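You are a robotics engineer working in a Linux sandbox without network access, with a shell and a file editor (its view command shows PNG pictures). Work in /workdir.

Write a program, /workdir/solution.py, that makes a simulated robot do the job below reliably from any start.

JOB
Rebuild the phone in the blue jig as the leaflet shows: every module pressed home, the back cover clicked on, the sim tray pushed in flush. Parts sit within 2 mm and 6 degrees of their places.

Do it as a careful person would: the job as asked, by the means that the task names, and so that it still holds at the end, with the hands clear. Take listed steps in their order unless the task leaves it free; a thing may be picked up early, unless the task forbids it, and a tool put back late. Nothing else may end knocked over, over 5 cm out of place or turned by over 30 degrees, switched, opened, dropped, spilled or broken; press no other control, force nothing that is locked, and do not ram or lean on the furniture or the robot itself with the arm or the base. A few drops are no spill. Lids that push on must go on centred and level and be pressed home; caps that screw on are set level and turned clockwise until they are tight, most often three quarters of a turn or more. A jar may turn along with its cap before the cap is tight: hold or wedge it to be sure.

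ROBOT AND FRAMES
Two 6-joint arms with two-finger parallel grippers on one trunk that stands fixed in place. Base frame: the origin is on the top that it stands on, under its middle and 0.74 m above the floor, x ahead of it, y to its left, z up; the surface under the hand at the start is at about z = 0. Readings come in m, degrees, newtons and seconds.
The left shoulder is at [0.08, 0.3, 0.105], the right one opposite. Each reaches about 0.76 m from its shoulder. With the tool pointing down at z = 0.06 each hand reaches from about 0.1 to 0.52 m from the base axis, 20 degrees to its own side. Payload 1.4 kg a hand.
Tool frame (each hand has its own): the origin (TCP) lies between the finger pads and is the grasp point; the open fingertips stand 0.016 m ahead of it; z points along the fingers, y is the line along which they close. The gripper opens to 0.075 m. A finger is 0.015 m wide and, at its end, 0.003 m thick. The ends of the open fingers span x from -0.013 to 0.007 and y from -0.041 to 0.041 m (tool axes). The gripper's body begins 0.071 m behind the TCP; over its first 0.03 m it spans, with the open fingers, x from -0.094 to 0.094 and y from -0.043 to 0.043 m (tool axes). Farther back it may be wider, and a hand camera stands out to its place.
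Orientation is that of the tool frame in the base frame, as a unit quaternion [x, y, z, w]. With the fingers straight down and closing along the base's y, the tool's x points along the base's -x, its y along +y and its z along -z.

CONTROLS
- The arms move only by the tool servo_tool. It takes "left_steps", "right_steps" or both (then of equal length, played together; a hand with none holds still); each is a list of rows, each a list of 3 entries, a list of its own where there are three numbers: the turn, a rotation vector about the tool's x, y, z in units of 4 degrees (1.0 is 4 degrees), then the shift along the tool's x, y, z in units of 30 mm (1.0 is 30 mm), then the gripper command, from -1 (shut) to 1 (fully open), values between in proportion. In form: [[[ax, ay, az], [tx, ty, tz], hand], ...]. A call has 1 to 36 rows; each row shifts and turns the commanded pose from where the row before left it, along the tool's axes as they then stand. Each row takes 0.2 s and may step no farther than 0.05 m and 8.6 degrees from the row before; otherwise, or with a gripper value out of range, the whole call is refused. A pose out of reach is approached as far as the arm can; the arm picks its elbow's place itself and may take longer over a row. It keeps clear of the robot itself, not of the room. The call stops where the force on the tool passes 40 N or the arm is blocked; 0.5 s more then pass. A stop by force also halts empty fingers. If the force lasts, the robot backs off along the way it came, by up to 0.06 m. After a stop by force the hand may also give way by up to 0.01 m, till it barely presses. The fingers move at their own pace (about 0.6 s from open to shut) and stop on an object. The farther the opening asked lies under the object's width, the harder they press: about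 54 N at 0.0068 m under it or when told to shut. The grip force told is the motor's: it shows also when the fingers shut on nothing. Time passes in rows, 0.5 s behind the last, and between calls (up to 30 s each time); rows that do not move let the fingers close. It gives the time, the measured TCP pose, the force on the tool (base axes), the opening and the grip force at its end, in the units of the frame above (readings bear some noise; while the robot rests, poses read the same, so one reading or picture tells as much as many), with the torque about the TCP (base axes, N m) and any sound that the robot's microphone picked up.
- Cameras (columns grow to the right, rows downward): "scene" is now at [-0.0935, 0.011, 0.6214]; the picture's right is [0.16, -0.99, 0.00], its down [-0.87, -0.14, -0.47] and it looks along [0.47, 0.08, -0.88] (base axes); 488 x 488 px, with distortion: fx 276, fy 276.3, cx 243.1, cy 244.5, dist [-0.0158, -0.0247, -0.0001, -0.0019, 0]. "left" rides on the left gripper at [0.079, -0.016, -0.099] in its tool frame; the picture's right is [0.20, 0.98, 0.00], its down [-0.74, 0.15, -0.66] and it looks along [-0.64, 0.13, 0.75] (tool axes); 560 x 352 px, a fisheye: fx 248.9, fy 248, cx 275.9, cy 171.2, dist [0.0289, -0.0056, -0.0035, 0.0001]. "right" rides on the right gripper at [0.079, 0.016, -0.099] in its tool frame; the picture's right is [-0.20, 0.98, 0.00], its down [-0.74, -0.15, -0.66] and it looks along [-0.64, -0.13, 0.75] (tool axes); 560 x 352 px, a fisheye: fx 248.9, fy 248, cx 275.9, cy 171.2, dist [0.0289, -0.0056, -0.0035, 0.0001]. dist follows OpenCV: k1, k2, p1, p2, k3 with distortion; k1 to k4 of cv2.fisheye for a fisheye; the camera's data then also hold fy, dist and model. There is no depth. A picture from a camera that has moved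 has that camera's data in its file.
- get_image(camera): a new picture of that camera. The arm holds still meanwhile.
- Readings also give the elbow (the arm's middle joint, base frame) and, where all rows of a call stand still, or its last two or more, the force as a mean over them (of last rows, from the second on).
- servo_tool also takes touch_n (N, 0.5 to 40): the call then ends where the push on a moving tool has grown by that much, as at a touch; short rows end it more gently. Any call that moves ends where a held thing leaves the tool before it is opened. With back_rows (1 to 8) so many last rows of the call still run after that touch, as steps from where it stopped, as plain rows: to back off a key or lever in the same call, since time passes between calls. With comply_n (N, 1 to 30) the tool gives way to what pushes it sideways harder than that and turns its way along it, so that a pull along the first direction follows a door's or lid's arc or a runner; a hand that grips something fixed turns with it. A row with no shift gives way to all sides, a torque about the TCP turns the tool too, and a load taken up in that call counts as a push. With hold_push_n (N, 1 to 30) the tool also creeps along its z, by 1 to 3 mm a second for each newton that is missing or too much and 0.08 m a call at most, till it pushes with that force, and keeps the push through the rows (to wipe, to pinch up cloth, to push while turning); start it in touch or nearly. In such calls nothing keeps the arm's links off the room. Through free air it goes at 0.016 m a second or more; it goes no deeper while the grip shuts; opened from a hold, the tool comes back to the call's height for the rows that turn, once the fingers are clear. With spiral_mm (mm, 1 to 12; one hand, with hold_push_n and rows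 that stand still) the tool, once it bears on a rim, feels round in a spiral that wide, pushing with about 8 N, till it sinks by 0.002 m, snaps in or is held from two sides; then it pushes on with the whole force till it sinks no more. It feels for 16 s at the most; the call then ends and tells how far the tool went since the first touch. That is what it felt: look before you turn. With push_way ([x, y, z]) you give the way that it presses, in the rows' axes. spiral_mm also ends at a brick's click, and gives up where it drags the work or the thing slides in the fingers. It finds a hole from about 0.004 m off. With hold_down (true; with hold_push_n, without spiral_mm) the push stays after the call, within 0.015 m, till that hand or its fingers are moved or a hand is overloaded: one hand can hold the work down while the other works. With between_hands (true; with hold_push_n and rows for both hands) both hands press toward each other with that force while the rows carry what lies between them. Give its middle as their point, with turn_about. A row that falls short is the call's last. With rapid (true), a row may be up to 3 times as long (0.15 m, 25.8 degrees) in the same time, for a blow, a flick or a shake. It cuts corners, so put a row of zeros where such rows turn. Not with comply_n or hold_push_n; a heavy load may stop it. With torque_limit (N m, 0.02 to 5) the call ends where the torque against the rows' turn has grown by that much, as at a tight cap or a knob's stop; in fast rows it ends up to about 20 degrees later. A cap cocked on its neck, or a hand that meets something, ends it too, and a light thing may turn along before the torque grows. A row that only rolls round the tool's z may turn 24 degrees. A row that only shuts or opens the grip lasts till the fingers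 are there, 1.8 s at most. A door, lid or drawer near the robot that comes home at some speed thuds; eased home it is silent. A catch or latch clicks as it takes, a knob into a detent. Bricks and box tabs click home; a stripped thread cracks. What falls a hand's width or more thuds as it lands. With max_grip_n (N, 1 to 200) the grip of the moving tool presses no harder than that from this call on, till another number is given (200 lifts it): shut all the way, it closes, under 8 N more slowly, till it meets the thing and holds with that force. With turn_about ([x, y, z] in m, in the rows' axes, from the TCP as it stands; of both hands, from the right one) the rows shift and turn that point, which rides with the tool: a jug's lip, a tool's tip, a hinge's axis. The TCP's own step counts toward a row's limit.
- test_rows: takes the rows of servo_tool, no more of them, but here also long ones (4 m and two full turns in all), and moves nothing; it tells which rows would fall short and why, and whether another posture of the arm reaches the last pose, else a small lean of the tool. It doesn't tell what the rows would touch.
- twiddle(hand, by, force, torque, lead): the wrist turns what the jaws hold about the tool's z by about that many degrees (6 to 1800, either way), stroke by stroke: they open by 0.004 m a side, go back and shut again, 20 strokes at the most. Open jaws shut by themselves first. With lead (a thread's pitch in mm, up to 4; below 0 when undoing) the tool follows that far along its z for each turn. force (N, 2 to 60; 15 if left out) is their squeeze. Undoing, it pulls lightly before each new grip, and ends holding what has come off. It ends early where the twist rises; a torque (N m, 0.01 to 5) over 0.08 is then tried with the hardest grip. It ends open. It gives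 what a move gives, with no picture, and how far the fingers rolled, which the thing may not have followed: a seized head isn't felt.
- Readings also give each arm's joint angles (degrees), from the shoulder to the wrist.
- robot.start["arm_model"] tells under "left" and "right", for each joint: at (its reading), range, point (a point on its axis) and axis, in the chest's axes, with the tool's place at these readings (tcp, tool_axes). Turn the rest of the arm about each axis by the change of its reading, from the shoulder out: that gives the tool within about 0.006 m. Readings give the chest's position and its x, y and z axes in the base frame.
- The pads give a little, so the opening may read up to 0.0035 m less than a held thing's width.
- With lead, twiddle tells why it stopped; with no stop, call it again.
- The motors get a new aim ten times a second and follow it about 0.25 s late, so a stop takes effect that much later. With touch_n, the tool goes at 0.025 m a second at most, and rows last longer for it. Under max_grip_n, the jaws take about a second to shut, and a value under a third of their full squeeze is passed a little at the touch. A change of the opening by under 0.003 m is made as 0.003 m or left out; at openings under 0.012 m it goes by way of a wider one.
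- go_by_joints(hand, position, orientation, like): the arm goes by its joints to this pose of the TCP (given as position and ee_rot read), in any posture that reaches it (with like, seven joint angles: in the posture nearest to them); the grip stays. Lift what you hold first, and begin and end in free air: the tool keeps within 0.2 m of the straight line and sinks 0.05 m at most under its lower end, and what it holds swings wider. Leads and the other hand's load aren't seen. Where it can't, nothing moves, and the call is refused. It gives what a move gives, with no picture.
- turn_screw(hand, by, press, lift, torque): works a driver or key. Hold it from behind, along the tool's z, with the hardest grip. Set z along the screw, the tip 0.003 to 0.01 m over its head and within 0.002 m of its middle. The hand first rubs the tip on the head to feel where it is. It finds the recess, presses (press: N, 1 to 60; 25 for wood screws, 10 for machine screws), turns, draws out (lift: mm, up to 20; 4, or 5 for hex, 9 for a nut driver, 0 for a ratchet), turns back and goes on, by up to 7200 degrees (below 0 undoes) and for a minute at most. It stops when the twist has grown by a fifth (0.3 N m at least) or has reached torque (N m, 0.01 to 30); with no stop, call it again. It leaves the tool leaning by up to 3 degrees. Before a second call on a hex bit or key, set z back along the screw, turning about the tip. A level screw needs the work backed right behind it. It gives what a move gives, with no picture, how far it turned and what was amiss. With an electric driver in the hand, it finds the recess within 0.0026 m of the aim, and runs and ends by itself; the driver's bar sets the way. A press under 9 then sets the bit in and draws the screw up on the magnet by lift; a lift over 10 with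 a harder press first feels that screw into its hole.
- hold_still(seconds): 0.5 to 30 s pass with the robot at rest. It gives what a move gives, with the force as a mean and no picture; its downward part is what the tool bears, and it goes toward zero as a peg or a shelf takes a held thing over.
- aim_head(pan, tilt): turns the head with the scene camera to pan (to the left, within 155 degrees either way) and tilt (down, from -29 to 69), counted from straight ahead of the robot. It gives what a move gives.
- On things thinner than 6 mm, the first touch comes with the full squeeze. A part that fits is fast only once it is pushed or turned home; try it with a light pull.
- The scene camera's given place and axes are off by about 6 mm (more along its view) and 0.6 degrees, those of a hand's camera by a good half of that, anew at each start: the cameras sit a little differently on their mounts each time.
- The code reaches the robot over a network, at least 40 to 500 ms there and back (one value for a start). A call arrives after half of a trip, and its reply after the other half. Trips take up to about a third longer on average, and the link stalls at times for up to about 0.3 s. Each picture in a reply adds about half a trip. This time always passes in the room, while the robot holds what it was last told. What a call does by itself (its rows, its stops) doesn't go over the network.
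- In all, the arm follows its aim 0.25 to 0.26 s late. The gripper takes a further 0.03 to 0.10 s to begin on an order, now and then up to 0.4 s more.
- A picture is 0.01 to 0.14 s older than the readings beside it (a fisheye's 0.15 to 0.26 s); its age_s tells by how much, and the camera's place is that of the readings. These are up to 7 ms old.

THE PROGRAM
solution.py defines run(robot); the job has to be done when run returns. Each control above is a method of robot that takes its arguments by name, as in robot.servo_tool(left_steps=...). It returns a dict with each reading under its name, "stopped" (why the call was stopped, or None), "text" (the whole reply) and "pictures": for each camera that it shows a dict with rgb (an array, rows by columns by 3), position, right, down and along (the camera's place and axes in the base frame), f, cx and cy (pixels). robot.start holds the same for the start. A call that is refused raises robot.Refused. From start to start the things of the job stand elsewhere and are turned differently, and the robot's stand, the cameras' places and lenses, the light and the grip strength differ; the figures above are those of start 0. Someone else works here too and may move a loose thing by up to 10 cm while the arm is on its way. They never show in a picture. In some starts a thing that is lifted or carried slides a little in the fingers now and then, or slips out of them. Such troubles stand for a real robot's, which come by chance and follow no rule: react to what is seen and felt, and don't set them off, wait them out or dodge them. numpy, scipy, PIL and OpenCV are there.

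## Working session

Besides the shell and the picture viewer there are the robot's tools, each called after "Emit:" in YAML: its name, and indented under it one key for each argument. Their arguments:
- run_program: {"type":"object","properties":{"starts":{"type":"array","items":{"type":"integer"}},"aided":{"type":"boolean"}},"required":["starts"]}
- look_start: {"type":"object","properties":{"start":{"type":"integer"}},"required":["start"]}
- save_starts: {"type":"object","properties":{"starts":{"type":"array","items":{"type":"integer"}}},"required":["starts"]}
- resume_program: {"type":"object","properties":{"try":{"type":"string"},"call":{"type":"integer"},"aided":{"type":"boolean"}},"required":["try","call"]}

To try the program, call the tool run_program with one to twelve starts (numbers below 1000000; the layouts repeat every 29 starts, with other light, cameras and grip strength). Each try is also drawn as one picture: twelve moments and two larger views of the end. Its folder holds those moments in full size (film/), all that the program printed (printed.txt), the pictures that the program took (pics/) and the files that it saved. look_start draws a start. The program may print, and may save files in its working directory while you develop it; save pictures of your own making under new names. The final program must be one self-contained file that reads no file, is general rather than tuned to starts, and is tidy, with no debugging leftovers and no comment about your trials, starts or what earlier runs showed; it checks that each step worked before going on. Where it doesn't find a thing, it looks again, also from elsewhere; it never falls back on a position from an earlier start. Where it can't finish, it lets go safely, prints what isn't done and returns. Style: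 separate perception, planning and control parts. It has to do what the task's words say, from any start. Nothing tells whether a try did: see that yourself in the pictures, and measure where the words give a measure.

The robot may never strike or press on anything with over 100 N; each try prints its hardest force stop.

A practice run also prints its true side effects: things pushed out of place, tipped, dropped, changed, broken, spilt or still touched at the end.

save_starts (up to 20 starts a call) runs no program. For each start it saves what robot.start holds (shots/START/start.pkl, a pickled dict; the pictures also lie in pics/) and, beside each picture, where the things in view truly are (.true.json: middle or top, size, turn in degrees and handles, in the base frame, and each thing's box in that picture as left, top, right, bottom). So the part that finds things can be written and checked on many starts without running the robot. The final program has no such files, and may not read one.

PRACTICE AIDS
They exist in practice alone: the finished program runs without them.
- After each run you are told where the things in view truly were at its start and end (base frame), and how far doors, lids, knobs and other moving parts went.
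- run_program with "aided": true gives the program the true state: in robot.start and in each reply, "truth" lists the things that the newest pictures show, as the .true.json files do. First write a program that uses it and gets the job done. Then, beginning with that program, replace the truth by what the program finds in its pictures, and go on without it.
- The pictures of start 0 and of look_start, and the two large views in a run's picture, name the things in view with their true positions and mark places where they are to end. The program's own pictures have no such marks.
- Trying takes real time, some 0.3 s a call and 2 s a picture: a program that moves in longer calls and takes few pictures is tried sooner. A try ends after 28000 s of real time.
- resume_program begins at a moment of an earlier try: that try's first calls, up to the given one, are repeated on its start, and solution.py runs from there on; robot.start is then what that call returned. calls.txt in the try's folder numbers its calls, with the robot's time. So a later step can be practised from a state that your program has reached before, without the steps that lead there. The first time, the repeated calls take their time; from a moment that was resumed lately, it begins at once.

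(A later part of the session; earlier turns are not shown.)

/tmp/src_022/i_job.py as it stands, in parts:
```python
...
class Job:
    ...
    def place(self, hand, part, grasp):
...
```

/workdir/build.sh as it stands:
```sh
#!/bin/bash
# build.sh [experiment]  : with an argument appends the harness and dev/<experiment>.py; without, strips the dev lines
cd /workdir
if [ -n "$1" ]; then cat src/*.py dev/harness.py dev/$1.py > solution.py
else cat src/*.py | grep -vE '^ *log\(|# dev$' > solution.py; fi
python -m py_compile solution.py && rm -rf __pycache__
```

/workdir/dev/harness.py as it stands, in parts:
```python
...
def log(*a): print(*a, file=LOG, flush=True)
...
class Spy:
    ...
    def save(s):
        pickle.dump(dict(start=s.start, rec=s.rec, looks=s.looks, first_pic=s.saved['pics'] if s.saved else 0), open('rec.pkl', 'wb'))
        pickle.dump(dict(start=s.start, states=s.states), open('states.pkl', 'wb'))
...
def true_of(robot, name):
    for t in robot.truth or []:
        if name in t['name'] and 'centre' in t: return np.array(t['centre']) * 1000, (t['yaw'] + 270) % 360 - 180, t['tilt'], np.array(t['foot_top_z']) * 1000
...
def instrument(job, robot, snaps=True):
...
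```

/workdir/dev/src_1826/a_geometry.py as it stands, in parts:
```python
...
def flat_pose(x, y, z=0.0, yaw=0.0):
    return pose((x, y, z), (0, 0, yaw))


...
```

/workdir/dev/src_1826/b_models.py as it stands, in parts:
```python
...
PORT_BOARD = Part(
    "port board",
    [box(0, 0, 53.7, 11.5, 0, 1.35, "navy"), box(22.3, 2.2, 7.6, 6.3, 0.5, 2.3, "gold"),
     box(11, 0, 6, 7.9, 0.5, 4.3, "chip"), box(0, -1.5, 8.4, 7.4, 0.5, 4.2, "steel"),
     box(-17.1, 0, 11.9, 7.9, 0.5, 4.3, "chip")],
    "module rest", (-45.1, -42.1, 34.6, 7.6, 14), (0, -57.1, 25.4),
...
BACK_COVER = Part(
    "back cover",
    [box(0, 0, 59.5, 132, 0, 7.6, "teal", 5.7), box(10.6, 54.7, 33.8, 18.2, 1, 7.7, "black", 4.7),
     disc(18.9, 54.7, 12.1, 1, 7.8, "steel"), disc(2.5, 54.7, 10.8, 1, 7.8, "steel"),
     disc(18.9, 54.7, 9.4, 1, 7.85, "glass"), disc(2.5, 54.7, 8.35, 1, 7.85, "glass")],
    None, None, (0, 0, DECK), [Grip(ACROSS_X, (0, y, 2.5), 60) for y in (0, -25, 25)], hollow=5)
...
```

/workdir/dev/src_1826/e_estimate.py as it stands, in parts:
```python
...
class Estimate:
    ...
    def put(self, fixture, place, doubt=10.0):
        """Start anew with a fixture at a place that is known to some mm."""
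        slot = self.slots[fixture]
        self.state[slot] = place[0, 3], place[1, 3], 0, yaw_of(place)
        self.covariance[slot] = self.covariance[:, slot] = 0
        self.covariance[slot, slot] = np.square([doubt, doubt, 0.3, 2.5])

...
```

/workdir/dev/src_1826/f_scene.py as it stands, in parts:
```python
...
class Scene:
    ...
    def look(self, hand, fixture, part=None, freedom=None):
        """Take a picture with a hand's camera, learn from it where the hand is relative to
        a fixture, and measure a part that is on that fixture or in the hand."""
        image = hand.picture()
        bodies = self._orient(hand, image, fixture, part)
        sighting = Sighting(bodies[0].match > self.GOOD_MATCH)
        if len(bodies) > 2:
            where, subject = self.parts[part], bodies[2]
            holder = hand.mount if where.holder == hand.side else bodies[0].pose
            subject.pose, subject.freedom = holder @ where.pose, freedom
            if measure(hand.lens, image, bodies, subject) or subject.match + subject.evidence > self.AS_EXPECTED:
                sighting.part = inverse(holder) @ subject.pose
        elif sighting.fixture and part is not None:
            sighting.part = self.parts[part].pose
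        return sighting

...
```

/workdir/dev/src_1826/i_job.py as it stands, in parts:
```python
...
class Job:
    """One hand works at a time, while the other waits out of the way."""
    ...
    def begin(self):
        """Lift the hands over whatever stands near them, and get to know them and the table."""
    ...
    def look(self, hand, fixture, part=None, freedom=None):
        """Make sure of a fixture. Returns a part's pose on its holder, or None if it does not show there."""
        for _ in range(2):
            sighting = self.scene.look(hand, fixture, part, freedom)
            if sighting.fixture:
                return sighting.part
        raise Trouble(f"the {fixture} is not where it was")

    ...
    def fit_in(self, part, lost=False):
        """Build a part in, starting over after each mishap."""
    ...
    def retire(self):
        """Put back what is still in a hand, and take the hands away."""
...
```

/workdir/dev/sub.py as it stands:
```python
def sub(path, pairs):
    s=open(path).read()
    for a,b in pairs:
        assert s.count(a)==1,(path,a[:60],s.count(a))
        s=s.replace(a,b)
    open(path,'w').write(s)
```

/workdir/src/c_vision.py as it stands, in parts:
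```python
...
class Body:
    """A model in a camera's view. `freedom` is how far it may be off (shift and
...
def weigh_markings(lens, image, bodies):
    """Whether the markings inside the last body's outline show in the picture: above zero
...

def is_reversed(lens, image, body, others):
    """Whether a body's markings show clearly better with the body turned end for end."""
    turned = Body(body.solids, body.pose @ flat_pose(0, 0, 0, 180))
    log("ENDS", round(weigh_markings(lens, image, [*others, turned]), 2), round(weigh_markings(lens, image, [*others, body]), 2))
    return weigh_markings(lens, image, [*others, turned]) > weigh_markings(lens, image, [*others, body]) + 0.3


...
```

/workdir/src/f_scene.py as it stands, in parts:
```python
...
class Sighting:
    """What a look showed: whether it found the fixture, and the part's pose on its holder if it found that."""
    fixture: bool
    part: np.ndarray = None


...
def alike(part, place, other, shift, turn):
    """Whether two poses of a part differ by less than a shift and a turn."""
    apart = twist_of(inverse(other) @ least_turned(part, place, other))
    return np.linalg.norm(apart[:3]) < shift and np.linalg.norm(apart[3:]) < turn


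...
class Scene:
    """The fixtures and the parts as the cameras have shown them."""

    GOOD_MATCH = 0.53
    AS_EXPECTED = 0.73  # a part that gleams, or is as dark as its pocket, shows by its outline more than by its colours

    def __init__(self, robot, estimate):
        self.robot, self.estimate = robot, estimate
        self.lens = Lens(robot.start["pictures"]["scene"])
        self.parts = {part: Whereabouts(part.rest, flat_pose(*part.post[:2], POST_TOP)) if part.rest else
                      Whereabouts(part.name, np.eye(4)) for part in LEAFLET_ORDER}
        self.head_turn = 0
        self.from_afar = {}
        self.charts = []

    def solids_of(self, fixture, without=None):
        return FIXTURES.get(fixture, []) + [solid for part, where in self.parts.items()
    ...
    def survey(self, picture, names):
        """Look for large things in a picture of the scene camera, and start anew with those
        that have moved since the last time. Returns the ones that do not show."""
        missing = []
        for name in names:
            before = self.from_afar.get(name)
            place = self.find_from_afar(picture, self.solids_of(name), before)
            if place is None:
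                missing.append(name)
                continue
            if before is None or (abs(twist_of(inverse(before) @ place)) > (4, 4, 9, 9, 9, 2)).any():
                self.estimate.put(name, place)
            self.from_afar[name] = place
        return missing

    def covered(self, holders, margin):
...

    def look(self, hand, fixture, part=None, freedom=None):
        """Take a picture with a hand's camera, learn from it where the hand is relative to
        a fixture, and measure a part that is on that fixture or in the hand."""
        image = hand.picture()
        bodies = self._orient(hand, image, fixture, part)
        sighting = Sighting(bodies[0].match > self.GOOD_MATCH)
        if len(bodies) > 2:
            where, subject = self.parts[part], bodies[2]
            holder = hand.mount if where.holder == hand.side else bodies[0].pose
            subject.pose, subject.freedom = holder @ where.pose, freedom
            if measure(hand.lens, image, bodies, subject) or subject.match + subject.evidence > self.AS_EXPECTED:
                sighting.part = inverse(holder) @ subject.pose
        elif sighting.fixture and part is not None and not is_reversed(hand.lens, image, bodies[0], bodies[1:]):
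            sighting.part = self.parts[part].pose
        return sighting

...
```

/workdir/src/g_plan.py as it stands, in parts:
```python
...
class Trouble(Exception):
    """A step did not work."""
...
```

```bash
cd /workdir && PYTHONPATH=dev python - <<'E'
from sub import sub
sub('src/c_vision.py', [
('''def is_reversed(lens, image, body, others):
    """Whether a body's markings show clearly better with the body turned end for end."""
    turned = Body(body.solids, body.pose @ flat_pose(0, 0, 0, 180))
    log("ENDS", round(weigh_markings(lens, image, [*others, turned]), 2), round(weigh_markings(lens, image, [*others, body]), 2))
    return weigh_markings(lens, image, [*others, turned]) > weigh_markings(lens, image, [*others, body]) + 0.3
''','''def weigh_ends(lens, image, body, others):
    """How much better a body's markings show as it is than with the body turned end for end."""
    turned = Body(body.solids, body.pose @ flat_pose(0, 0, 0, 180))
    return weigh_markings(lens, image, [*others, body]) - weigh_markings(lens, image, [*others, turned])
'''),
])
sub('src/f_scene.py', [
('''        elif sighting.fixture and part is not None and not is_reversed(hand.lens, image, bodies[0], bodies[1:]):
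''','''        elif sighting.fixture and part is not None:
'''),
('''    """What a look showed: whether it found the fixture, and the part's pose on its holder if it found that."""
    fixture: bool
    part: np.ndarray = None
''','''    """What a look showed: whether it found the fixture, the part's pose on its holder if it found that,
    and whether the fixture's ends had been mistaken for each other."""
    fixture: bool
    part: np.ndarray = None
    reversed: bool = False
'''),
('''        self.from_afar = {}
        self.charts = []
''','''        self.from_afar = {}
        self.unsure_ends = set()
        self.charts = []
'''),
('''                self.estimate.put(name, place)
            self.from_afar[name] = place
''','''                self.estimate.put(name, place)
                self.unsure_ends.add(name)
            self.from_afar[name] = place
'''),
('''    def look(self, hand, fixture, part=None, freedom=None):
''','''    def _check_ends(self, hand, image, fixture, bodies):
        """From afar a thing's ends look much alike. Returns whether a close look has had to turn it round."""
        verdict = weigh_ends(hand.lens, image, bodies[0], bodies[1:])
        log("ENDS", fixture, round(verdict, 2))
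        if abs(verdict) > self.CLEAR_ENDS:
            self.unsure_ends.remove(fixture)
        if verdict < -self.CLEAR_ENDS:
            self.estimate.put(fixture, self.estimate.place(fixture) @ flat_pose(0, 0, 0, 180))
        return verdict < -self.CLEAR_ENDS

    def look(self, hand, fixture, part=None, freedom=None):
'''),
('''        sighting = Sighting(bodies[0].match > self.GOOD_MATCH)
''','''        sighting = Sighting(bodies[0].match > self.GOOD_MATCH)
        if sighting.fixture and fixture in self.unsure_ends and self._check_ends(hand, image, fixture, bodies):
            return Sighting(False, reversed=True)
'''),
('''    GOOD_MATCH = 0.53
''','''    GOOD_MATCH = 0.53
    CLEAR_ENDS = 0.2
'''),
])
sub('src/i_job.py', [
('''            if sighting.fixture:
                return sighting.part
''','''            if sighting.reversed:
                raise Trouble(f"the {fixture} lies the other way round")
            if sighting.fixture:
                return sighting.part
'''),
])
E
cat > dev/exp28.py <<'E'
ATTEMPTS = 5
def main(robot):
    job = Job(robot); instrument(job, robot)
    far = job.scene.find_from_afar
    def wrong(picture, solids, before=None):
        p = far(picture, solids, None if before is None else before @ flat_pose(0, 0, 0, 180))
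        return p if p is None else p @ flat_pose(0, 0, 0, 180)
    job.scene.find_from_afar = lambda picture, solids, before=None: wrong(picture, solids, before) if solids[0].colour == 'blue' else far(picture, solids, before)
    try:
        job.begin()
        job.fit_in(PORT_BOARD)
        log('RESULT', true_of(robot, 'port board'), true_of(robot, 'phone frame'))
        job.fit_in(BACK_COVER)
        log('RESULT', true_of(robot, 'back cover'), true_of(robot, 'phone frame'))
    except (Trouble, robot.Refused) as t:
        log('STOPPED', t); print('STOPPED', t)
    job.retire()
E
./build.sh exp28
```

```text
(no output)
```

Emit:
run_program:
  starts: [27]
  aided: true

```text
start 27: the program ran to its end; ended at 245 s after 124 calls; force stops 0; side effects: none; picture: runs/057_start27/film.png
truly, at the start (base frame, m): earpiece middle [0.292, 0.24, 0.017], turned -93.0 degrees; vibration motor middle [0.283, -0.154, 0.017], turned -77.0 degrees; phone battery middle [0.219, -0.142, 0.017], turned -77.0 degrees; loaded sim tray middle [0.233, 0.217, 0.015], turned -93.0 degrees; main board middle [0.189, 0.278, 0.016], turned -93.0 degrees; shield plate middle [0.176, 0.221, 0.015], turned -93.0 degrees; radio shield middle [0.29, 0.202, 0.015], turned -93.0 degrees; large camera middle [0.252, 0.28, 0.018], turned -93.0 degrees; small camera middle [0.294, 0.278, 0.018], turned -93.0 degrees; port board middle [0.234, -0.206, 0.016], turned -77.0 degrees; loudspeaker middle [0.292, -0.193, 0.017], turned -77.0 degrees; link strip middle [0.326, -0.138, 0.017], turned -77.0 degrees; back cover middle [0.141, 0.095, 0.004], turned -154.0 degrees; thumb nut middle [0.428, 0.39, 0.015], turned 90.0 degrees; thumb nut middle [0.368, 0.39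, 0.015], turned 90.0 degrees; beeper middle [0.312, 0.394, 0.014], turned -90.0 degrees
truly, at the end (base frame, m): earpiece middle [0.292, 0.24, 0.017], turned -93.0 degrees; vibration motor middle [0.283, -0.154, 0.017], turned -77.0 degrees; phone battery middle [0.219, -0.142, 0.017], turned -77.0 degrees; loaded sim tray middle [0.233, 0.217, 0.015], turned -93.0 degrees; main board middle [0.189, 0.278, 0.016], turned -93.0 degrees; shield plate middle [0.176, 0.221, 0.015], turned -93.0 degrees; radio shield middle [0.29, 0.202, 0.015], turned -93.0 degrees; large camera middle [0.252, 0.28, 0.018], turned -93.0 degrees; small camera middle [0.294, 0.278, 0.018], turned -93.0 degrees; loudspeaker middle [0.292, -0.193, 0.017], turned -77.0 degrees; link strip middle [0.326, -0.138, 0.017], turned -77.0 degrees; back cover middle [0.268, 0.02, 0.031], turned -90.0 degrees; coin battery middle [0.282, 0.394, 0.016], turned -90.0 degrees; socket clamp middle [0.222, 0.408, 0.016], turned -90.0 degrees; beeper middle [0.312, 0.394, 0.014], turned -90.0 degrees; board rest middle [0.232, 0.245, 0.008], turned -93.0 degrees
Trouble with the port board: the jig lies the other way round
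Trouble with the back cover: the back cover lies the other way round
Trouble with the back cover: the back cover is not where it was
```

```bash
cd /workdir; grep -hE "^L[0-9]+ bac|ENDS|TROUB|pick|RESULT|NOTE b|@.* (end|find)|confirm \[" runs/057_start27/log.txt | cut -c1-150 | head -40; ./build.sh && python dev/tidy.py; uptime; ps aux --sort=-%cpu | head -4 | cut -c1-150
```

```text
== @4 pick port board right yaw 0 pitch 0 cost 3.3 wall 34
ENDS module rest 0.61
ENDS jig -0.45
TROUBLE port board the jig lies the other way round
RESULT (array([268., -37.,  27.]), 0.0, 0, array([25., 30.])) (array([268.,  20.,  26.]), 0.0, 0, array([22., 30.]))
== @57 pick back cover left yaw -90 pitch 0 cost 0.0 wall 338
ENDS back cover -0.86
L15 bac m0.84 s1.4 jump [-3.  11.5 -4. ] tip [-7.5  1.2 46.1] TRUE [141.  95.   4.] -64 tilt 0
TROUBLE back cover the back cover lies the other way round
== @61 find back cover  wall 373
confirm [(np.float64(1.76), array([132.,  98.,   4.]), -64, 0), (np.float64(1.76), array([132.,  98.,   4.]), -64, 0), (np.float64(1.4), array([131., 
confirm [(np.float64(1.94), array([134.,  97.,   4.]), -63, 0), (np.float64(1.94), array([134.,  97.,   4.]), -63, 0), (np.float64(1.94), array([133.,
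NOTE back cover back cover [134.  97.   4.] -63 tilt 0 TRUE (array([141.,  95.,   4.]), -64.0, 0, array([0., 8.]))
== @72 pick back cover left yaw -90 pitch 0 cost 0.0 wall 521
L20 bac m0.94 s2.8 jump [ 0.2  0.2 -0.6] tip [-1.1  0.8 51.7] TRUE [141.  95.   4.] -64 tilt 0
L21 bac m0.37 s2.8 jump [0. 0. 0.] tip [-1.1 -0.2 13.8] TRUE [133.  31.   4.] -59 tilt 0
L22 bac m0.38 s2.8 jump [0. 0. 0.] tip [-1.1 -0.2 13.8] TRUE [133.  31.   4.] -59 tilt 0
TROUBLE back cover the back cover is not where it was
== @80 find back cover  wall 581
confirm [(np.float64(1.79), array([126.,  32.,   4.]), -58, 0), (np.float64(1.79), array([126.,  32.,   4.]), -58, 0), (np.float64(1.41), array([126.,
confirm [(np.float64(1.95), array([127.,  33.,   4.]), -58, 0), (np.float64(1.95), array([127.,  33.,   4.]), -58, 0), (np.float64(1.95), array([127.,
NOTE back cover back cover [127.  33.   4.] -58 tilt 0 TRUE (array([133.,  31.,   4.]), -59.0, 0, array([0., 8.]))
== @93 pick back cover right yaw 90 pitch 0 cost 1.9 wall 685
L27 bac m0.87 s2.0 jump [ 0.4  0.4 -0.5] tip [-0.3  2.7 53.4] TRUE [133.  31.   4.] -59 tilt 0
L28 bac m0.82 s1.3 jump [-0.1 -0.  -0.2] tip [ 0.6 -0.4 14.8] TRUE [133.  31.   4.] -59 tilt 0
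L29 bac m0.84 s1.2 jump [ 0.1 -0.1  0.1] tip [-0.4 -0.   3.2] TRUE [133.  31.   4.] -59 tilt 0
RESULT (array([268.,  20.,  31.]), 0.0, 0, array([28., 35.])) (array([268.,  20.,  26.]), 0.0, 0, array([22., 30.]))
== @124 end
never read: ['run']
2426 lines; >120: 0 >130: 0
log/dev left: []
no docstring: ['run', '__post_init__', '__init__', '__init__', '__init__', '_fit_colours', '__init__', '__init__', '__init__']
 19:39:40 up 21:14,  0 users,  load average: 0.09, 0.09, 0.17
USER       PID %CPU %MEM    VSZ   RSS TTY      STAT START   TIME COMMAND
root         1  0.4  0.3  69096 16184 ?        S<Ll Dec24   6:08 /process_api --firecracker-init --addr 0.0.0.0:2024 --max-ws-buffer-size 32768 --bloc
root     18615  0.4  0.0      0     0 ?        I    18:12   0:24 [kdamond.0]
```

```bash
cd /workdir && cp -r src dev/src_1940 && cp solution.py dev/final_1940.py && grep -c "log(" solution.py; grep -n "log(" solution.py | cut -c1-80
```

```text
7
552:    logarithm = np.log(image + 20)
598:    votes = soften(np.log(liking).mean(0).reshape(2 * radius + 1, -1), 1.2).
717:                   for layer in (np.log(soften(picture, 0.6) + 20) for pictu
791:    return np.log(np.float32(colours) + 15) @ np.float32([[1 / 3, 1, 0.5], [
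830:        self.likeness = np.log(np.max(likeness, 0) + self.CHANCE)
842:            odds = np.log(density + self.CHANCE / 4) - self.likeness + 0.7
1238:        hue = np.log(soften(seen, 0.8) + 20)
```

Emit:
run_program:
  starts: [1006,1013,1012,1009,1015,1018,1022,1026,1029,1033]
  aided: false

```text
start 1006: the program ran to its end; ended at 803 s after 588 calls; force stops 0; side effects: none; picture: runs/058_start1006/film.png
truly, at the start (base frame, m): earpiece middle [0.301, 0.188, 0.017], turned -116.0 degrees; vibration motor middle [0.42, -0.17, 0.017], turned -98.0 degrees; phone battery middle [0.364, -0.137, 0.017], turned -98.0 degrees; loaded sim tray middle [0.237, 0.19, 0.015], turned -116.0 degrees; main board middle [0.22, 0.263, 0.016], turned -116.0 degrees; shield plate middle [0.186, 0.215, 0.015], turned -116.0 degrees; radio shield middle [0.284, 0.154, 0.015], turned -116.0 degrees; large camera middle [0.279, 0.241, 0.018], turned -116.0 degrees; small camera middle [0.317, 0.223, 0.018], turned -116.0 degrees; port board middle [0.356, -0.202, 0.016], turned -98.0 degrees; loudspeaker middle [0.415, -0.21, 0.017], turned -98.0 degrees; link strip middle [0.467, -0.171, 0.017], turned -98.0 degrees; back cover middle [0.466, 0.056, 0.004], turned -91.0 degrees; thumb nut middle [0.418, 0.39, 0.015], turned 90.0 degrees; beeper middle [0.362, 0.394, 0.014], turned -90.0 degrees; coin battery middle [0.332, 0.394, 0.016], turned -90.0 degrees
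truly, at the end (base frame, m): loaded sim tray middle [0.303, 0.049, 0.025], turned -90.0 degrees; back cover middle [0.318, 0.02, 0.031], turned -90.0 degrees; socket clamp middle [0.272, 0.408, 0.016], turned -90.0 degrees; coin battery middle [0.332, 0.394, 0.016], turned -90.0 degrees; beeper middle [0.362, 0.394, 0.014], turned -90.0 degrees; board rest middle [0.247, 0.216, 0.008], turned -116.0 degrees; chip rest middle [0.308, 0.44, 0.01], turned -90.0 degrees; hard disk middle [0.36, 0.47, 0.056], turned 0.0 degrees; flash drive middle [0.324, 0.458, 0.016], turned -90.0 degrees; processor middle [0.266, 0.48, 0.017], turned -90.0 degrees; thumb nut middle [0.418, 0.39, 0.015], turned 90.0 degrees; thumb nut middle [0.478, 0.39, 0.015], turned 90.0 degrees; module rest middle [0.407, -0.167, 0.007], turned -98.0 degrees; open phone frame middle [0.318, 0.02, 0.026], turned -90.0 degrees; computer test frame middle [0.333, 0.68, 0.025], turned -90.0 degrees; heat sink middle [0.488, 0.62, 0.006], turned -90.0 degrees

start 1013: the program ran to its end; ended at 1076 s after 657 calls; force stops 0; side effects: none; picture: runs/058_start1013/film.png
truly, at the start (base frame, m): earpiece middle [0.292, 0.24, 0.017], turned -93.0 degrees; vibration motor middle [0.283, -0.154, 0.017], turned -77.0 degrees; phone battery middle [0.219, -0.142, 0.017], turned -77.0 degrees; loaded sim tray middle [0.233, 0.217, 0.015], turned -93.0 degrees; main board middle [0.189, 0.278, 0.016], turned -93.0 degrees; shield plate middle [0.176, 0.221, 0.015], turned -93.0 degrees; radio shield middle [0.29, 0.202, 0.015], turned -93.0 degrees; large camera middle [0.252, 0.28, 0.018], turned -93.0 degrees; small camera middle [0.294, 0.278, 0.018], turned -93.0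 degrees; port board middle [0.234, -0.206, 0.016], turned -77.0 degrees; loudspeaker middle [0.292, -0.193, 0.017], turned -77.0 degrees; link strip middle [0.326, -0.138, 0.017], turned -77.0 degrees; back cover middle [0.141, 0.095, 0.004], turned -154.0 degrees; thumb nut middle [0.428, 0.39, 0.015], turned 90.0 degrees; thumb nut middle [0.368, 0.39, 0.015], turned 90.0 degrees; beeper middle [0.312, 0.394, 0.014], turned -90.0 degrees
truly, at the end (base frame, m): loaded sim tray middle [0.253, 0.049, 0.025], turned -90.0 degrees; back cover middle [0.268, 0.02, 0.031], turned -90.0 degrees; coin battery middle [0.282, 0.394, 0.016], turned -90.0 degrees; socket clamp middle [0.222, 0.408, 0.016], turned -90.0 degrees; beeper middle [0.312, 0.394, 0.014], turned -90.0 degrees; board rest middle [0.232, 0.245, 0.008], turned -93.0 degrees; hard disk middle [0.31, 0.47, 0.056], turned 0.0 degrees; chip rest middle [0.258, 0.44, 0.01], turned -90.0 degrees; thumb nut middle [0.368, 0.39, 0.015], turned 90.0 degrees; flash drive middle [0.274, 0.458, 0.016], turned -90.0 degrees; processor middle [0.216, 0.48, 0.017], turned -90.0 degrees; thumb nut middle [0.428, 0.39, 0.015], turned 90.0 degrees; module rest middle [0.269, -0.155, 0.007], turned -77.0 degrees; phone leaflet middle [0.51, 0.141, 0.133], turned -97.0 degrees; open phone frame middle [0.268, 0.02, 0.026], turned -90.0 degrees; heat sink middle [0.438, 0.62, 0.006], turned -90.0 degrees

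start 1012: the program ran to its end; ended at 814 s after 641 calls; force stops 0; side effects: none; picture: runs/058_start1012/film.png
truly, at the start (base frame, m): earpiece middle [0.287, 0.336, 0.017], turned -57.0 degrees; vibration motor middle [0.348, -0.113, 0.017], turned -105.0 degrees; phone battery middle [0.297, -0.072, 0.017], turned -105.0 degrees; loaded sim tray middle [0.253, 0.283, 0.015], turned -57.0 degrees; main board middle [0.182, 0.306, 0.016], turned -57.0 degrees; shield plate middle [0.205, 0.252, 0.015], turned -57.0 degrees; radio shield middle [0.308, 0.304, 0.015], turned -57.0 degrees; large camera middle [0.232, 0.345, 0.018], turned -57.0 degrees; small camera middle [0.267, 0.368, 0.018], turned -57.0 degrees; port board middle [0.281, -0.136, 0.016], turned -105.0 degrees; loudspeaker middle [0.338, -0.151, 0.017], turned -105.0 degrees; link strip middle [0.394, -0.119, 0.017], turned -105.0 degrees; back cover middle [0.441, 0.206, 0.004], turned -86.0 degrees; board rest middle [0.236, 0.305, 0.008], turned -57.0 degrees; open phone frame middle [0.318, 0.12, 0.026], turned -90.0 degrees; thumb nut middle [0.418, 0.49, 0.015], turned 90.0 degrees
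truly, at the end (base frame, m): back cover middle [0.318, 0.12, 0.031], turned -90.0 degrees; board rest middle [0.236, 0.305, 0.008], turned -57.0 degrees; socket clamp middle [0.272, 0.508, 0.016], turned -90.0 degrees; coin battery middle [0.332, 0.494, 0.016], turned -90.0 degrees; beeper middle [0.362, 0.494, 0.014], turned -90.0 degrees; open phone frame middle [0.318, 0.12, 0.026], turned -90.0 degrees; chip rest middle [0.308, 0.54, 0.01], turned -90.0 degrees; thumb nut middle [0.418, 0.49, 0.015], turned 90.0 degrees; flash drive middle [0.324, 0.558, 0.016], turned -90.0 degrees; module rest middle [0.335, -0.107, 0.007], turned -105.0 degrees; hard disk middle [0.36, 0.57, 0.056], turned 0.0 degrees; processor middle [0.266, 0.58, 0.017], turned -90.0 degrees; thumb nut middle [0.478, 0.49, 0.015], turned 90.0 degrees; yellow cloth middle [0.274, -0.621, 0.003], its own corners [[0.094, -0.467, 0.003], [0.12, -0.788, 0.003], [0.443, -0.769, 0.003], [0.417, -0.447, 0.003]], 100% lying open; phone leaflet middle [0.594, 0.194, 0.133], turned -92.0 degrees

start 1009: the program ran to its end; ended at 812 s after 635 calls; force stops 0; side effects: none; picture: runs/058_start1009/film.png
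truly, at the start (base frame, m): earpiece middle [0.359, 0.221, 0.017], turned -96.0 degrees; vibration motor middle [0.381, -0.219, 0.017], turned -124.0 degrees; phone battery middle [0.346, -0.164, 0.017], turned -124.0 degrees; loaded sim tray middle [0.298, 0.201, 0.015], turned -96.0 degrees; main board middle [0.257, 0.263, 0.016], turned -96.0 degrees; shield plate middle [0.242, 0.207, 0.015], turned -96.0 degrees; radio shield middle [0.355, 0.183, 0.015], turned -96.0 degrees; large camera middle [0.321, 0.263, 0.018], turned -96.0 degrees; small camera middle [0.362, 0.259, 0.018], turned -96.0 degrees; port board middle [0.309, -0.219, 0.016], turned -124.0 degrees; loudspeaker middle [0.358, -0.252, 0.017], turned -124.0 degrees; link strip middle [0.422, -0.24, 0.017], turned -124.0 degrees; back cover middle [0.457, 0.098, 0.004], turned 104.0 degrees; thumb nut middle [0.418, 0.39, 0.015], turned 90.0 degrees; beeper middle [0.362, 0.394, 0.014], turned -90.0 degrees; module rest middle [0.37, -0.209, 0.007], turned -124.0 degrees
truly, at the end (base frame, m): loaded sim tray middle [0.303, 0.049, 0.025], turned -90.0 degrees; back cover middle [0.318, 0.02, 0.031], turned -90.0 degrees; socket clamp middle [0.272, 0.408, 0.016], turned -90.0 degrees; coin battery middle [0.332, 0.394, 0.016], turned -90.0 degrees; board rest middle [0.299, 0.229, 0.008], turned -96.0 degrees; beeper middle [0.362, 0.394, 0.014], turned -90.0 degrees; chip rest middle [0.308, 0.44, 0.01], turned -90.0 degrees; flash drive middle [0.324, 0.458, 0.016], turned -90.0 degrees; processor middle [0.266, 0.48, 0.017], turned -90.0 degrees; hard disk middle [0.36, 0.47, 0.056], turned 0.0 degrees; thumb nut middle [0.418, 0.39, 0.015], turned 90.0 degrees; module rest middle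 [0.37, -0.209, 0.007], turned -124.0 degrees; thumb nut middle [0.478, 0.39, 0.015], turned 90.0 degrees; open phone frame middle [0.318, 0.02, 0.026], turned -90.0 degrees; computer test frame middle [0.333, 0.68, 0.025], turned -90.0 degrees; heat sink middle [0.488, 0.62, 0.006], turned -90.0 degrees

start 1015: the program ran to its end; ended at 929 s after 630 calls; force stops 0; side effects: none; picture: runs/058_start1015/film.png
truly, at the start (base frame, m): earpiece middle [0.332, 0.247, 0.017], turned -90.0 degrees; phone battery middle [0.162, -0.096, 0.017], turned -91.0 degrees; loaded sim tray middle [0.274, 0.221, 0.015], turned -90.0 degrees; main board middle [0.227, 0.279, 0.016], turned -90.0 degrees; shield plate middle [0.217, 0.221, 0.015], turned -90.0 degrees; radio shield middle [0.332, 0.209, 0.015], turned -90.0 degrees; large camera middle [0.29, 0.285, 0.018], turned -90.0 degrees; small camera middle [0.332, 0.285, 0.018], turned -90.0 degrees; port board middle [0.162, -0.162, 0.016], turned -91.0 degrees; loudspeaker middle [0.221, -0.163, 0.017], turned -91.0 degrees; link strip middle [0.268, -0.118, 0.017], turned -91.0 degrees; back cover middle [0.314, 0.092, 0.004], turned 84.0 degrees; thumb nut middle [0.378, 0.44, 0.015], turned 90.0 degrees; board rest middle [0.272, 0.249, 0.008], turned -90.0 degrees; thumb nut middle [0.318, 0.44, 0.015], turned 90.0 degrees; beeper middle [0.262, 0.444, 0.014], turned -90.0 degrees
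truly, at the end (base frame, m): loaded sim tray middle [0.203, 0.099, 0.025], turned -90.0 degrees; back cover middle [0.218, 0.07, 0.031], turned -90.0 degrees; board rest middle [0.272, 0.249, 0.008], turned -90.0 degrees; coin battery middle [0.232, 0.444, 0.016], turned -90.0 degrees; beeper middle [0.262, 0.444, 0.014], turned -90.0 degrees; thumb nut middle [0.318, 0.44, 0.015], turned 90.0 degrees; socket clamp middle [0.172, 0.458, 0.016], turned -90.0 degrees; hard disk middle [0.26, 0.52, 0.056], turned 0.0 degrees; chip rest middle [0.208, 0.49, 0.01], turned -90.0 degrees; thumb nut middle [0.378, 0.44, 0.015], turned 90.0 degrees; flash drive middle [0.224, 0.508, 0.016], turned -90.0 degrees; processor middle [0.166, 0.53, 0.017], turned -90.0 degrees; module rest middle [0.208, -0.121, 0.007], turned -91.0 degrees; open phone frame middle [0.218, 0.07, 0.026], turned -90.0 degrees; phone leaflet middle [0.515, 0.092, 0.133], turned -93.0 degrees; yellow cloth middle [0.174, -0.671, 0.003], its own corners [[-0.006, -0.517, 0.003], [0.02, -0.838, 0.003], [0.343, -0.819, 0.003], [0.317, -0.497, 0.003]], 100% lying open
Trouble with the main board: the left hand did not get through: stopped in row 4 (left hand): the held thing left the tool; the commanded pose is now the measured one

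start 1018: the program ran to its end; ended at 896 s after 629 calls; force stops 0; side effects: none; picture: runs/058_start1018/film.png
truly, at the start (base frame, m): earpiece middle [0.358, 0.204, 0.017], turned -82.0 degrees; vibration motor middle [0.366, -0.199, 0.017], turned -86.0 degrees; phone battery middle [0.305, -0.177, 0.017], turned -86.0 degrees; loaded sim tray middle [0.304, 0.17, 0.015], turned -82.0 degrees; main board middle [0.25, 0.221, 0.016], turned -82.0 degrees; shield plate middle [0.248, 0.163, 0.015], turned -82.0 degrees; radio shield middle [0.363, 0.166, 0.015], turned -82.0 degrees; large camera middle [0.311, 0.236, 0.018], turned -82.0 degrees; small camera middle [0.353, 0.241, 0.018], turned -82.0 degrees; port board middle [0.31, -0.243, 0.016], turned -86.0 degrees; loudspeaker middle [0.369, -0.239, 0.017], turned -86.0 degrees; link strip middle [0.412, -0.19, 0.017], turned -86.0 degrees; back cover middle [0.178, -0.081, 0.004], turned -83.0 degrees; thumb nut middle [0.418, 0.39, 0.015], turned 90.0 degrees; beeper middle [0.362, 0.394, 0.014], turned -90.0 degrees; coin battery middle [0.332, 0.394, 0.016], turned -90.0 degrees
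truly, at the end (base frame, m): loaded sim tray middle [0.303, 0.049, 0.025], turned -90.0 degrees; back cover middle [0.318, 0.02, 0.031], turned -90.0 degrees; socket clamp middle [0.272, 0.408, 0.016], turned -90.0 degrees; coin battery middle [0.332, 0.394, 0.016], turned -90.0 degrees; chip rest middle [0.308, 0.44, 0.01], turned -90.0 degrees; beeper middle [0.362, 0.394, 0.014], turned -90.0 degrees; processor middle [0.266, 0.48, 0.017], turned -90.0 degrees; flash drive middle [0.324, 0.458, 0.016], turned -90.0 degrees; hard disk middle [0.36, 0.47, 0.056], turned 0.0 degrees; board rest middle [0.298, 0.198, 0.008], turned -82.0 degrees; module rest middle [0.352, -0.198, 0.007], turned -86.0 degrees; thumb nut middle [0.418, 0.39, 0.015], turned 90.0 degrees; thumb nut middle [0.478, 0.39, 0.015], turned 90.0 degrees; open phone frame middle [0.318, 0.02, 0.026], turned -90.0 degrees; computer test frame middle [0.333, 0.68, 0.025], turned -90.0 degrees; heat sink middle [0.488, 0.62, 0.006], turned -90.0 degrees

start 1022: the program ran to its end; ended at 969 s after 747 calls; force stops 0; side effects: none; picture: runs/058_start1022/film.png
truly, at the start (base frame, m): earpiece middle [0.383, 0.307, 0.017], turned -124.0 degrees; vibration motor middle [0.369, -0.035, 0.017], turned -86.0 degrees; phone battery middle [0.308, -0.013, 0.017], turned -86.0 degrees; loaded sim tray middle [0.32, 0.318, 0.015], turned -124.0 degrees; main board middle [0.314, 0.392, 0.016], turned -124.0 degrees; shield plate middle [0.273, 0.349, 0.015], turned -124.0 degrees; radio shield middle [0.362, 0.276, 0.015], turned -124.0 degrees; large camera middle [0.369, 0.362, 0.018], turned -124.0 degrees; small camera middle [0.404, 0.339, 0.018], turned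 -124.0 degrees; port board middle [0.313, -0.079, 0.016], turned -86.0 degrees; loudspeaker middle [0.372, -0.075, 0.017], turned -86.0 degrees; link strip middle [0.415, -0.026, 0.017], turned -86.0 degrees; back cover middle [0.443, 0.123, 0.004], turned 54.0 degrees; board rest middle [0.334, 0.342, 0.008], turned -124.0 degrees; open phone frame middle [0.318, 0.12, 0.026], turned -90.0 degrees; thumb nut middle [0.418, 0.49, 0.015], turned 90.0 degrees
truly, at the end (base frame, m): back cover middle [0.318, 0.12, 0.031], turned -90.0 degrees; board rest middle [0.334, 0.342, 0.008], turned -124.0 degrees; socket clamp middle [0.272, 0.508, 0.016], turned -90.0 degrees; coin battery middle [0.332, 0.494, 0.016], turned -90.0 degrees; beeper middle [0.362, 0.494, 0.014], turned -90.0 degrees; open phone frame middle [0.318, 0.12, 0.026], turned -90.0 degrees; chip rest middle [0.308, 0.54, 0.01], turned -90.0 degrees; thumb nut middle [0.418, 0.49, 0.015], turned 90.0 degrees; flash drive middle [0.324, 0.558, 0.016], turned -90.0 degrees; hard disk middle [0.36, 0.57, 0.056], turned 0.0 degrees; processor middle [0.266, 0.58, 0.017], turned -90.0 degrees; thumb nut middle [0.478, 0.49, 0.015], turned 90.0 degrees; yellow cloth middle [0.274, -0.621, 0.003], its own corners [[0.094, -0.467, 0.003], [0.12, -0.788, 0.003], [0.443, -0.769, 0.003], [0.417, -0.447, 0.003]], 100% lying open; module rest middle [0.355, -0.034, 0.007], turned -86.0 degrees; phone leaflet middle [0.627, 0.12, 0.133], turned -90.0 degrees
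Trouble with the sim tray: the sim tray does not go into its slot

start 1026: the program ran to its end; ended at 833 s after 625 calls; force stops 0; side effects: none; picture: runs/058_start1026/film.png
truly, at the start (base frame, m): earpiece middle [0.406, 0.268, 0.017], turned -96.0 degrees; vibration motor middle [0.3, -0.104, 0.017], turned -73.0 degrees; phone battery middle [0.235, -0.097, 0.017], turned -73.0 degrees; loaded sim tray middle [0.345, 0.248, 0.015], turned -96.0 degrees; main board middle [0.305, 0.31, 0.016], turned -96.0 degrees; shield plate middle [0.289, 0.254, 0.015], turned -96.0 degrees; radio shield middle [0.402, 0.23, 0.015], turned -96.0 degrees; large camera middle [0.368, 0.31, 0.018], turned -96.0 degrees; small camera middle [0.41, 0.305, 0.018], turned -96.0 degrees; port board middle [0.256, -0.16, 0.016], turned -73.0 degrees; loudspeaker middle [0.312, -0.142, 0.017], turned -73.0 degrees; link strip middle [0.342, -0.084, 0.017], turned -73.0 degrees; back cover middle [0.436, 0.061, 0.004], turned 19.0 degrees; board rest middle [0.346, 0.276, 0.008], turned -96.0 degrees; open phone frame middle [0.318, 0.12, 0.026], turned -90.0 degrees; thumb nut middle [0.418, 0.49, 0.015], turned 90.0 degrees
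truly, at the end (base frame, m): back cover middle [0.318, 0.12, 0.031], turned -90.0 degrees; board rest middle [0.346, 0.276, 0.008], turned -96.0 degrees; socket clamp middle [0.272, 0.508, 0.016], turned -90.0 degrees; coin battery middle [0.332, 0.494, 0.016], turned -90.0 degrees; beeper middle [0.362, 0.494, 0.014], turned -90.0 degrees; open phone frame middle [0.318, 0.12, 0.026], turned -90.0 degrees; chip rest middle [0.308, 0.54, 0.01], turned -90.0 degrees; thumb nut middle [0.418, 0.49, 0.015], turned 90.0 degrees; module rest middle [0.286, -0.106, 0.007], turned -73.0 degrees; flash drive middle [0.324, 0.558, 0.016], turned -90.0 degrees; hard disk middle [0.36, 0.57, 0.056], turned 0.0 degrees; processor middle [0.266, 0.58, 0.017], turned -90.0 degrees; thumb nut middle [0.478, 0.49, 0.015], turned 90.0 degrees; yellow cloth middle [0.274, -0.621, 0.003], its own corners [[0.094, -0.467, 0.003], [0.12, -0.788, 0.003], [0.443, -0.769, 0.003], [0.417, -0.447, 0.003]], 100% lying open; phone leaflet middle [0.627, 0.12, 0.133], turned -90.0 degrees

start 1029: the program ran to its end; ended at 789 s after 637 calls; force stops 0; side effects: none; picture: runs/058_start1029/film.png
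truly, at the start (base frame, m): earpiece middle [0.377, 0.113, 0.017], turned -120.0 degrees; vibration motor middle [0.339, -0.296, 0.017], turned -59.0 degrees; phone battery middle [0.274, -0.305, 0.017], turned -59.0 degrees; loaded sim tray middle [0.313, 0.119, 0.015], turned -120.0 degrees; main board middle [0.301, 0.193, 0.016], turned -120.0 degrees; shield plate middle [0.264, 0.148, 0.015], turned -120.0 degrees; radio shield middle [0.358, 0.08, 0.015], turned -120.0 degrees; large camera middle [0.359, 0.167, 0.018], turned -120.0 degrees; small camera middle [0.395, 0.146, 0.018], turned -120.0 degrees; port board middle [0.309, -0.361, 0.016], turned -59.0 degrees; loudspeaker middle [0.359, -0.331, 0.017], turned -59.0 degrees; link strip middle [0.375, -0.268, 0.017], turned -59.0 degrees; back cover middle [0.433, -0.039, 0.004], turned 143.0 degrees; thumb nut middle [0.418, 0.29, 0.015], turned 90.0 degrees; hard disk middle [0.36, 0.37, 0.056], turned 0.0 degrees; beeper middle [0.362, 0.294, 0.014], turned -90.0 degrees
truly, at the end (base frame, m): loaded sim tray middle [0.303, -0.051, 0.025], turned -90.0 degrees; back cover middle [0.318, -0.08, 0.031], turned -90.0 degrees; socket clamp middle [0.272, 0.308, 0.016], turned -90.0 degrees; processor middle [0.266, 0.38, 0.017], turned -90.0 degrees; hard disk middle [0.36, 0.37, 0.056], turned 0.0 degrees; chip rest middle [0.308, 0.34, 0.01], turned -90.0 degrees; flash drive middle [0.324, 0.358, 0.016], turned -90.0 degrees; coin battery middle [0.332, 0.294, 0.016], turned -90.0 degrees; beeper middle [0.362, 0.294, 0.014], turned -90.0 degrees; module rest middle [0.326, -0.302, 0.007], turned -59.0 degrees; thumb nut middle [0.418, 0.29, 0.015], turned 90.0 degrees; board rest middle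 [0.326, 0.145, 0.008], turned -120.0 degrees; thumb nut middle [0.478, 0.29, 0.015], turned 90.0 degrees; open phone frame middle [0.318, -0.08, 0.026], turned -90.0 degrees; computer test frame middle [0.333, 0.58, 0.025], turned -90.0 degrees; heat sink middle [0.488, 0.52, 0.006], turned -90.0 degrees

start 1033: the program ran to its end; ended at 737 s after 577 calls; force stops 0; side effects: none; picture: runs/058_start1033/film.png
truly, at the start (base frame, m): earpiece middle [0.344, 0.259, 0.017], turned -84.0 degrees; phone battery middle [0.17, -0.162, 0.017], turned -101.0 degrees; loaded sim tray middle [0.289, 0.226, 0.015], turned -84.0 degrees; main board middle [0.236, 0.279, 0.016], turned -84.0 degrees; shield plate middle [0.232, 0.22, 0.015], turned -84.0 degrees; radio shield middle [0.348, 0.221, 0.015], turned -84.0 degrees; large camera middle [0.298, 0.292, 0.018], turned -84.0 degrees; small camera middle [0.34, 0.296, 0.018], turned -84.0 degrees; port board middle [0.158, -0.227, 0.016], turned -101.0 degrees; loudspeaker middle [0.216, -0.238, 0.017], turned -101.0 degrees; link strip middle [0.27, -0.202, 0.017], turned -101.0 degrees; back cover middle [0.163, 0.023, 0.004], turned 14.0 degrees; thumb nut middle [0.418, 0.39, 0.015], turned 90.0 degrees; beeper middle [0.362, 0.394, 0.014], turned -90.0 degrees; coin battery middle [0.332, 0.394, 0.016], turned -90.0 degrees; board rest middle [0.284, 0.254, 0.008], turned -84.0 degrees
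truly, at the end (base frame, m): loaded sim tray middle [0.303, 0.049, 0.025], turned -90.0 degrees; back cover middle [0.318, 0.02, 0.031], turned -90.0 degrees; socket clamp middle [0.272, 0.408, 0.016], turned -90.0 degrees; board rest middle [0.284, 0.254, 0.008], turned -84.0 degrees; coin battery middle [0.332, 0.394, 0.016], turned -90.0 degrees; beeper middle [0.362, 0.394, 0.014], turned -90.0 degrees; chip rest middle [0.308, 0.44, 0.01], turned -90.0 degrees; hard disk middle [0.36, 0.47, 0.056], turned 0.0 degrees; flash drive middle [0.324, 0.458, 0.016], turned -90.0 degrees; processor middle [0.266, 0.48, 0.017], turned -90.0 degrees; module rest middle [0.211, -0.194, 0.007], turned -101.0 degrees; thumb nut middle [0.418, 0.39, 0.015], turned 90.0 degrees; thumb nut middle [0.478, 0.39, 0.015], turned 90.0 degrees; open phone frame middle [0.318, 0.02, 0.026], turned -90.0 degrees; computer test frame middle [0.333, 0.68, 0.025], turned -90.0 degrees; heat sink middle [0.488, 0.62, 0.006], turned -90.0 degrees
```

```bash
cd /workdir && cmp solution.py dev/final_1940.py && echo same && ls runs | tail -15 && for s in 1012 1022 1026; do echo == $s; ls runs/058_start$s; ls runs/058_start$s/pics | grep png | tail -8; tail -8 runs/058_start$s/printed.txt; done
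```

```text
same
054_start28
055_start20
056_start20
056_start27
057_start27
058_start1006
058_start1009
058_start1012
058_start1013
058_start1015
058_start1018
058_start1022
058_start1026
058_start1029
058_start1033
== 1012
calls.txt
film
film.png
pics
printed.txt
solution.py
649_left.png
653_left.png
662_left.png
673_left.png
678_left.png
682_left.png
693_left.png
694_left.png
== 1022
calls.txt
film
film.png
pics
printed.txt
solution.py
757_left.png
766_left.png
769_left.png
780_left.png
787_left.png
789_left.png
800_left.png
801_left.png
Trouble with the sim tray: the sim tray does not go into its slot
== 1026
calls.txt
film
film.png
pics
printed.txt
solution.py
628_left.png
633_left.png
644_left.png
650_left.png
661_left.png
666_left.png
677_left.png
678_left.png
```

```bash
cd /workdir && ls runs/058_start1012/film runs/058_start1022/film; python3 -c "
from PIL import Image
import glob
rows=[]
for s in (1012,1022,1026,1006):
    fs=sorted(glob.glob(f'runs/058_start{s}/pics/*_left.png')+glob.glob(f'runs/058_start{s}/pics/*_right.png'))[-2:]
    print(fs)
    rows.append([Image.open(f).convert('RGB') for f in fs])
W,H=560,352
im=Image.new('RGB',(2*W,4*H))
for r,row in enumerate(rows):
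    for c,i in enumerate(row): im.paste(i,(c*W,r*H))
im.save('dev/final_check_a.png')
"
```

```text
runs/058_start1012/film:
00_0s.png
01_34s.png
02_68s.png
03_104s.png
04_147s.png
05_204s.png
06_253s.png
07_351s.png
08_484s.png
09_598s.png
10_702s.png
11_814s.png

runs/058_start1022/film:
00_0s.png
01_34s.png
02_73s.png
03_111s.png
04_156s.png
05_218s.png
06_343s.png
07_476s.png
08_623s.png
09_729s.png
10_835s.png
11_969s.png
['runs/058_start1012/pics/693_left.png', 'runs/058_start1012/pics/694_left.png']
['runs/058_start1022/pics/800_left.png', 'runs/058_start1022/pics/801_left.png']
['runs/058_start1026/pics/677_left.png', 'runs/058_start1026/pics/678_left.png']
['runs/058_start1006/pics/640_right.png', 'runs/058_start1006/pics/641_right.png']
```

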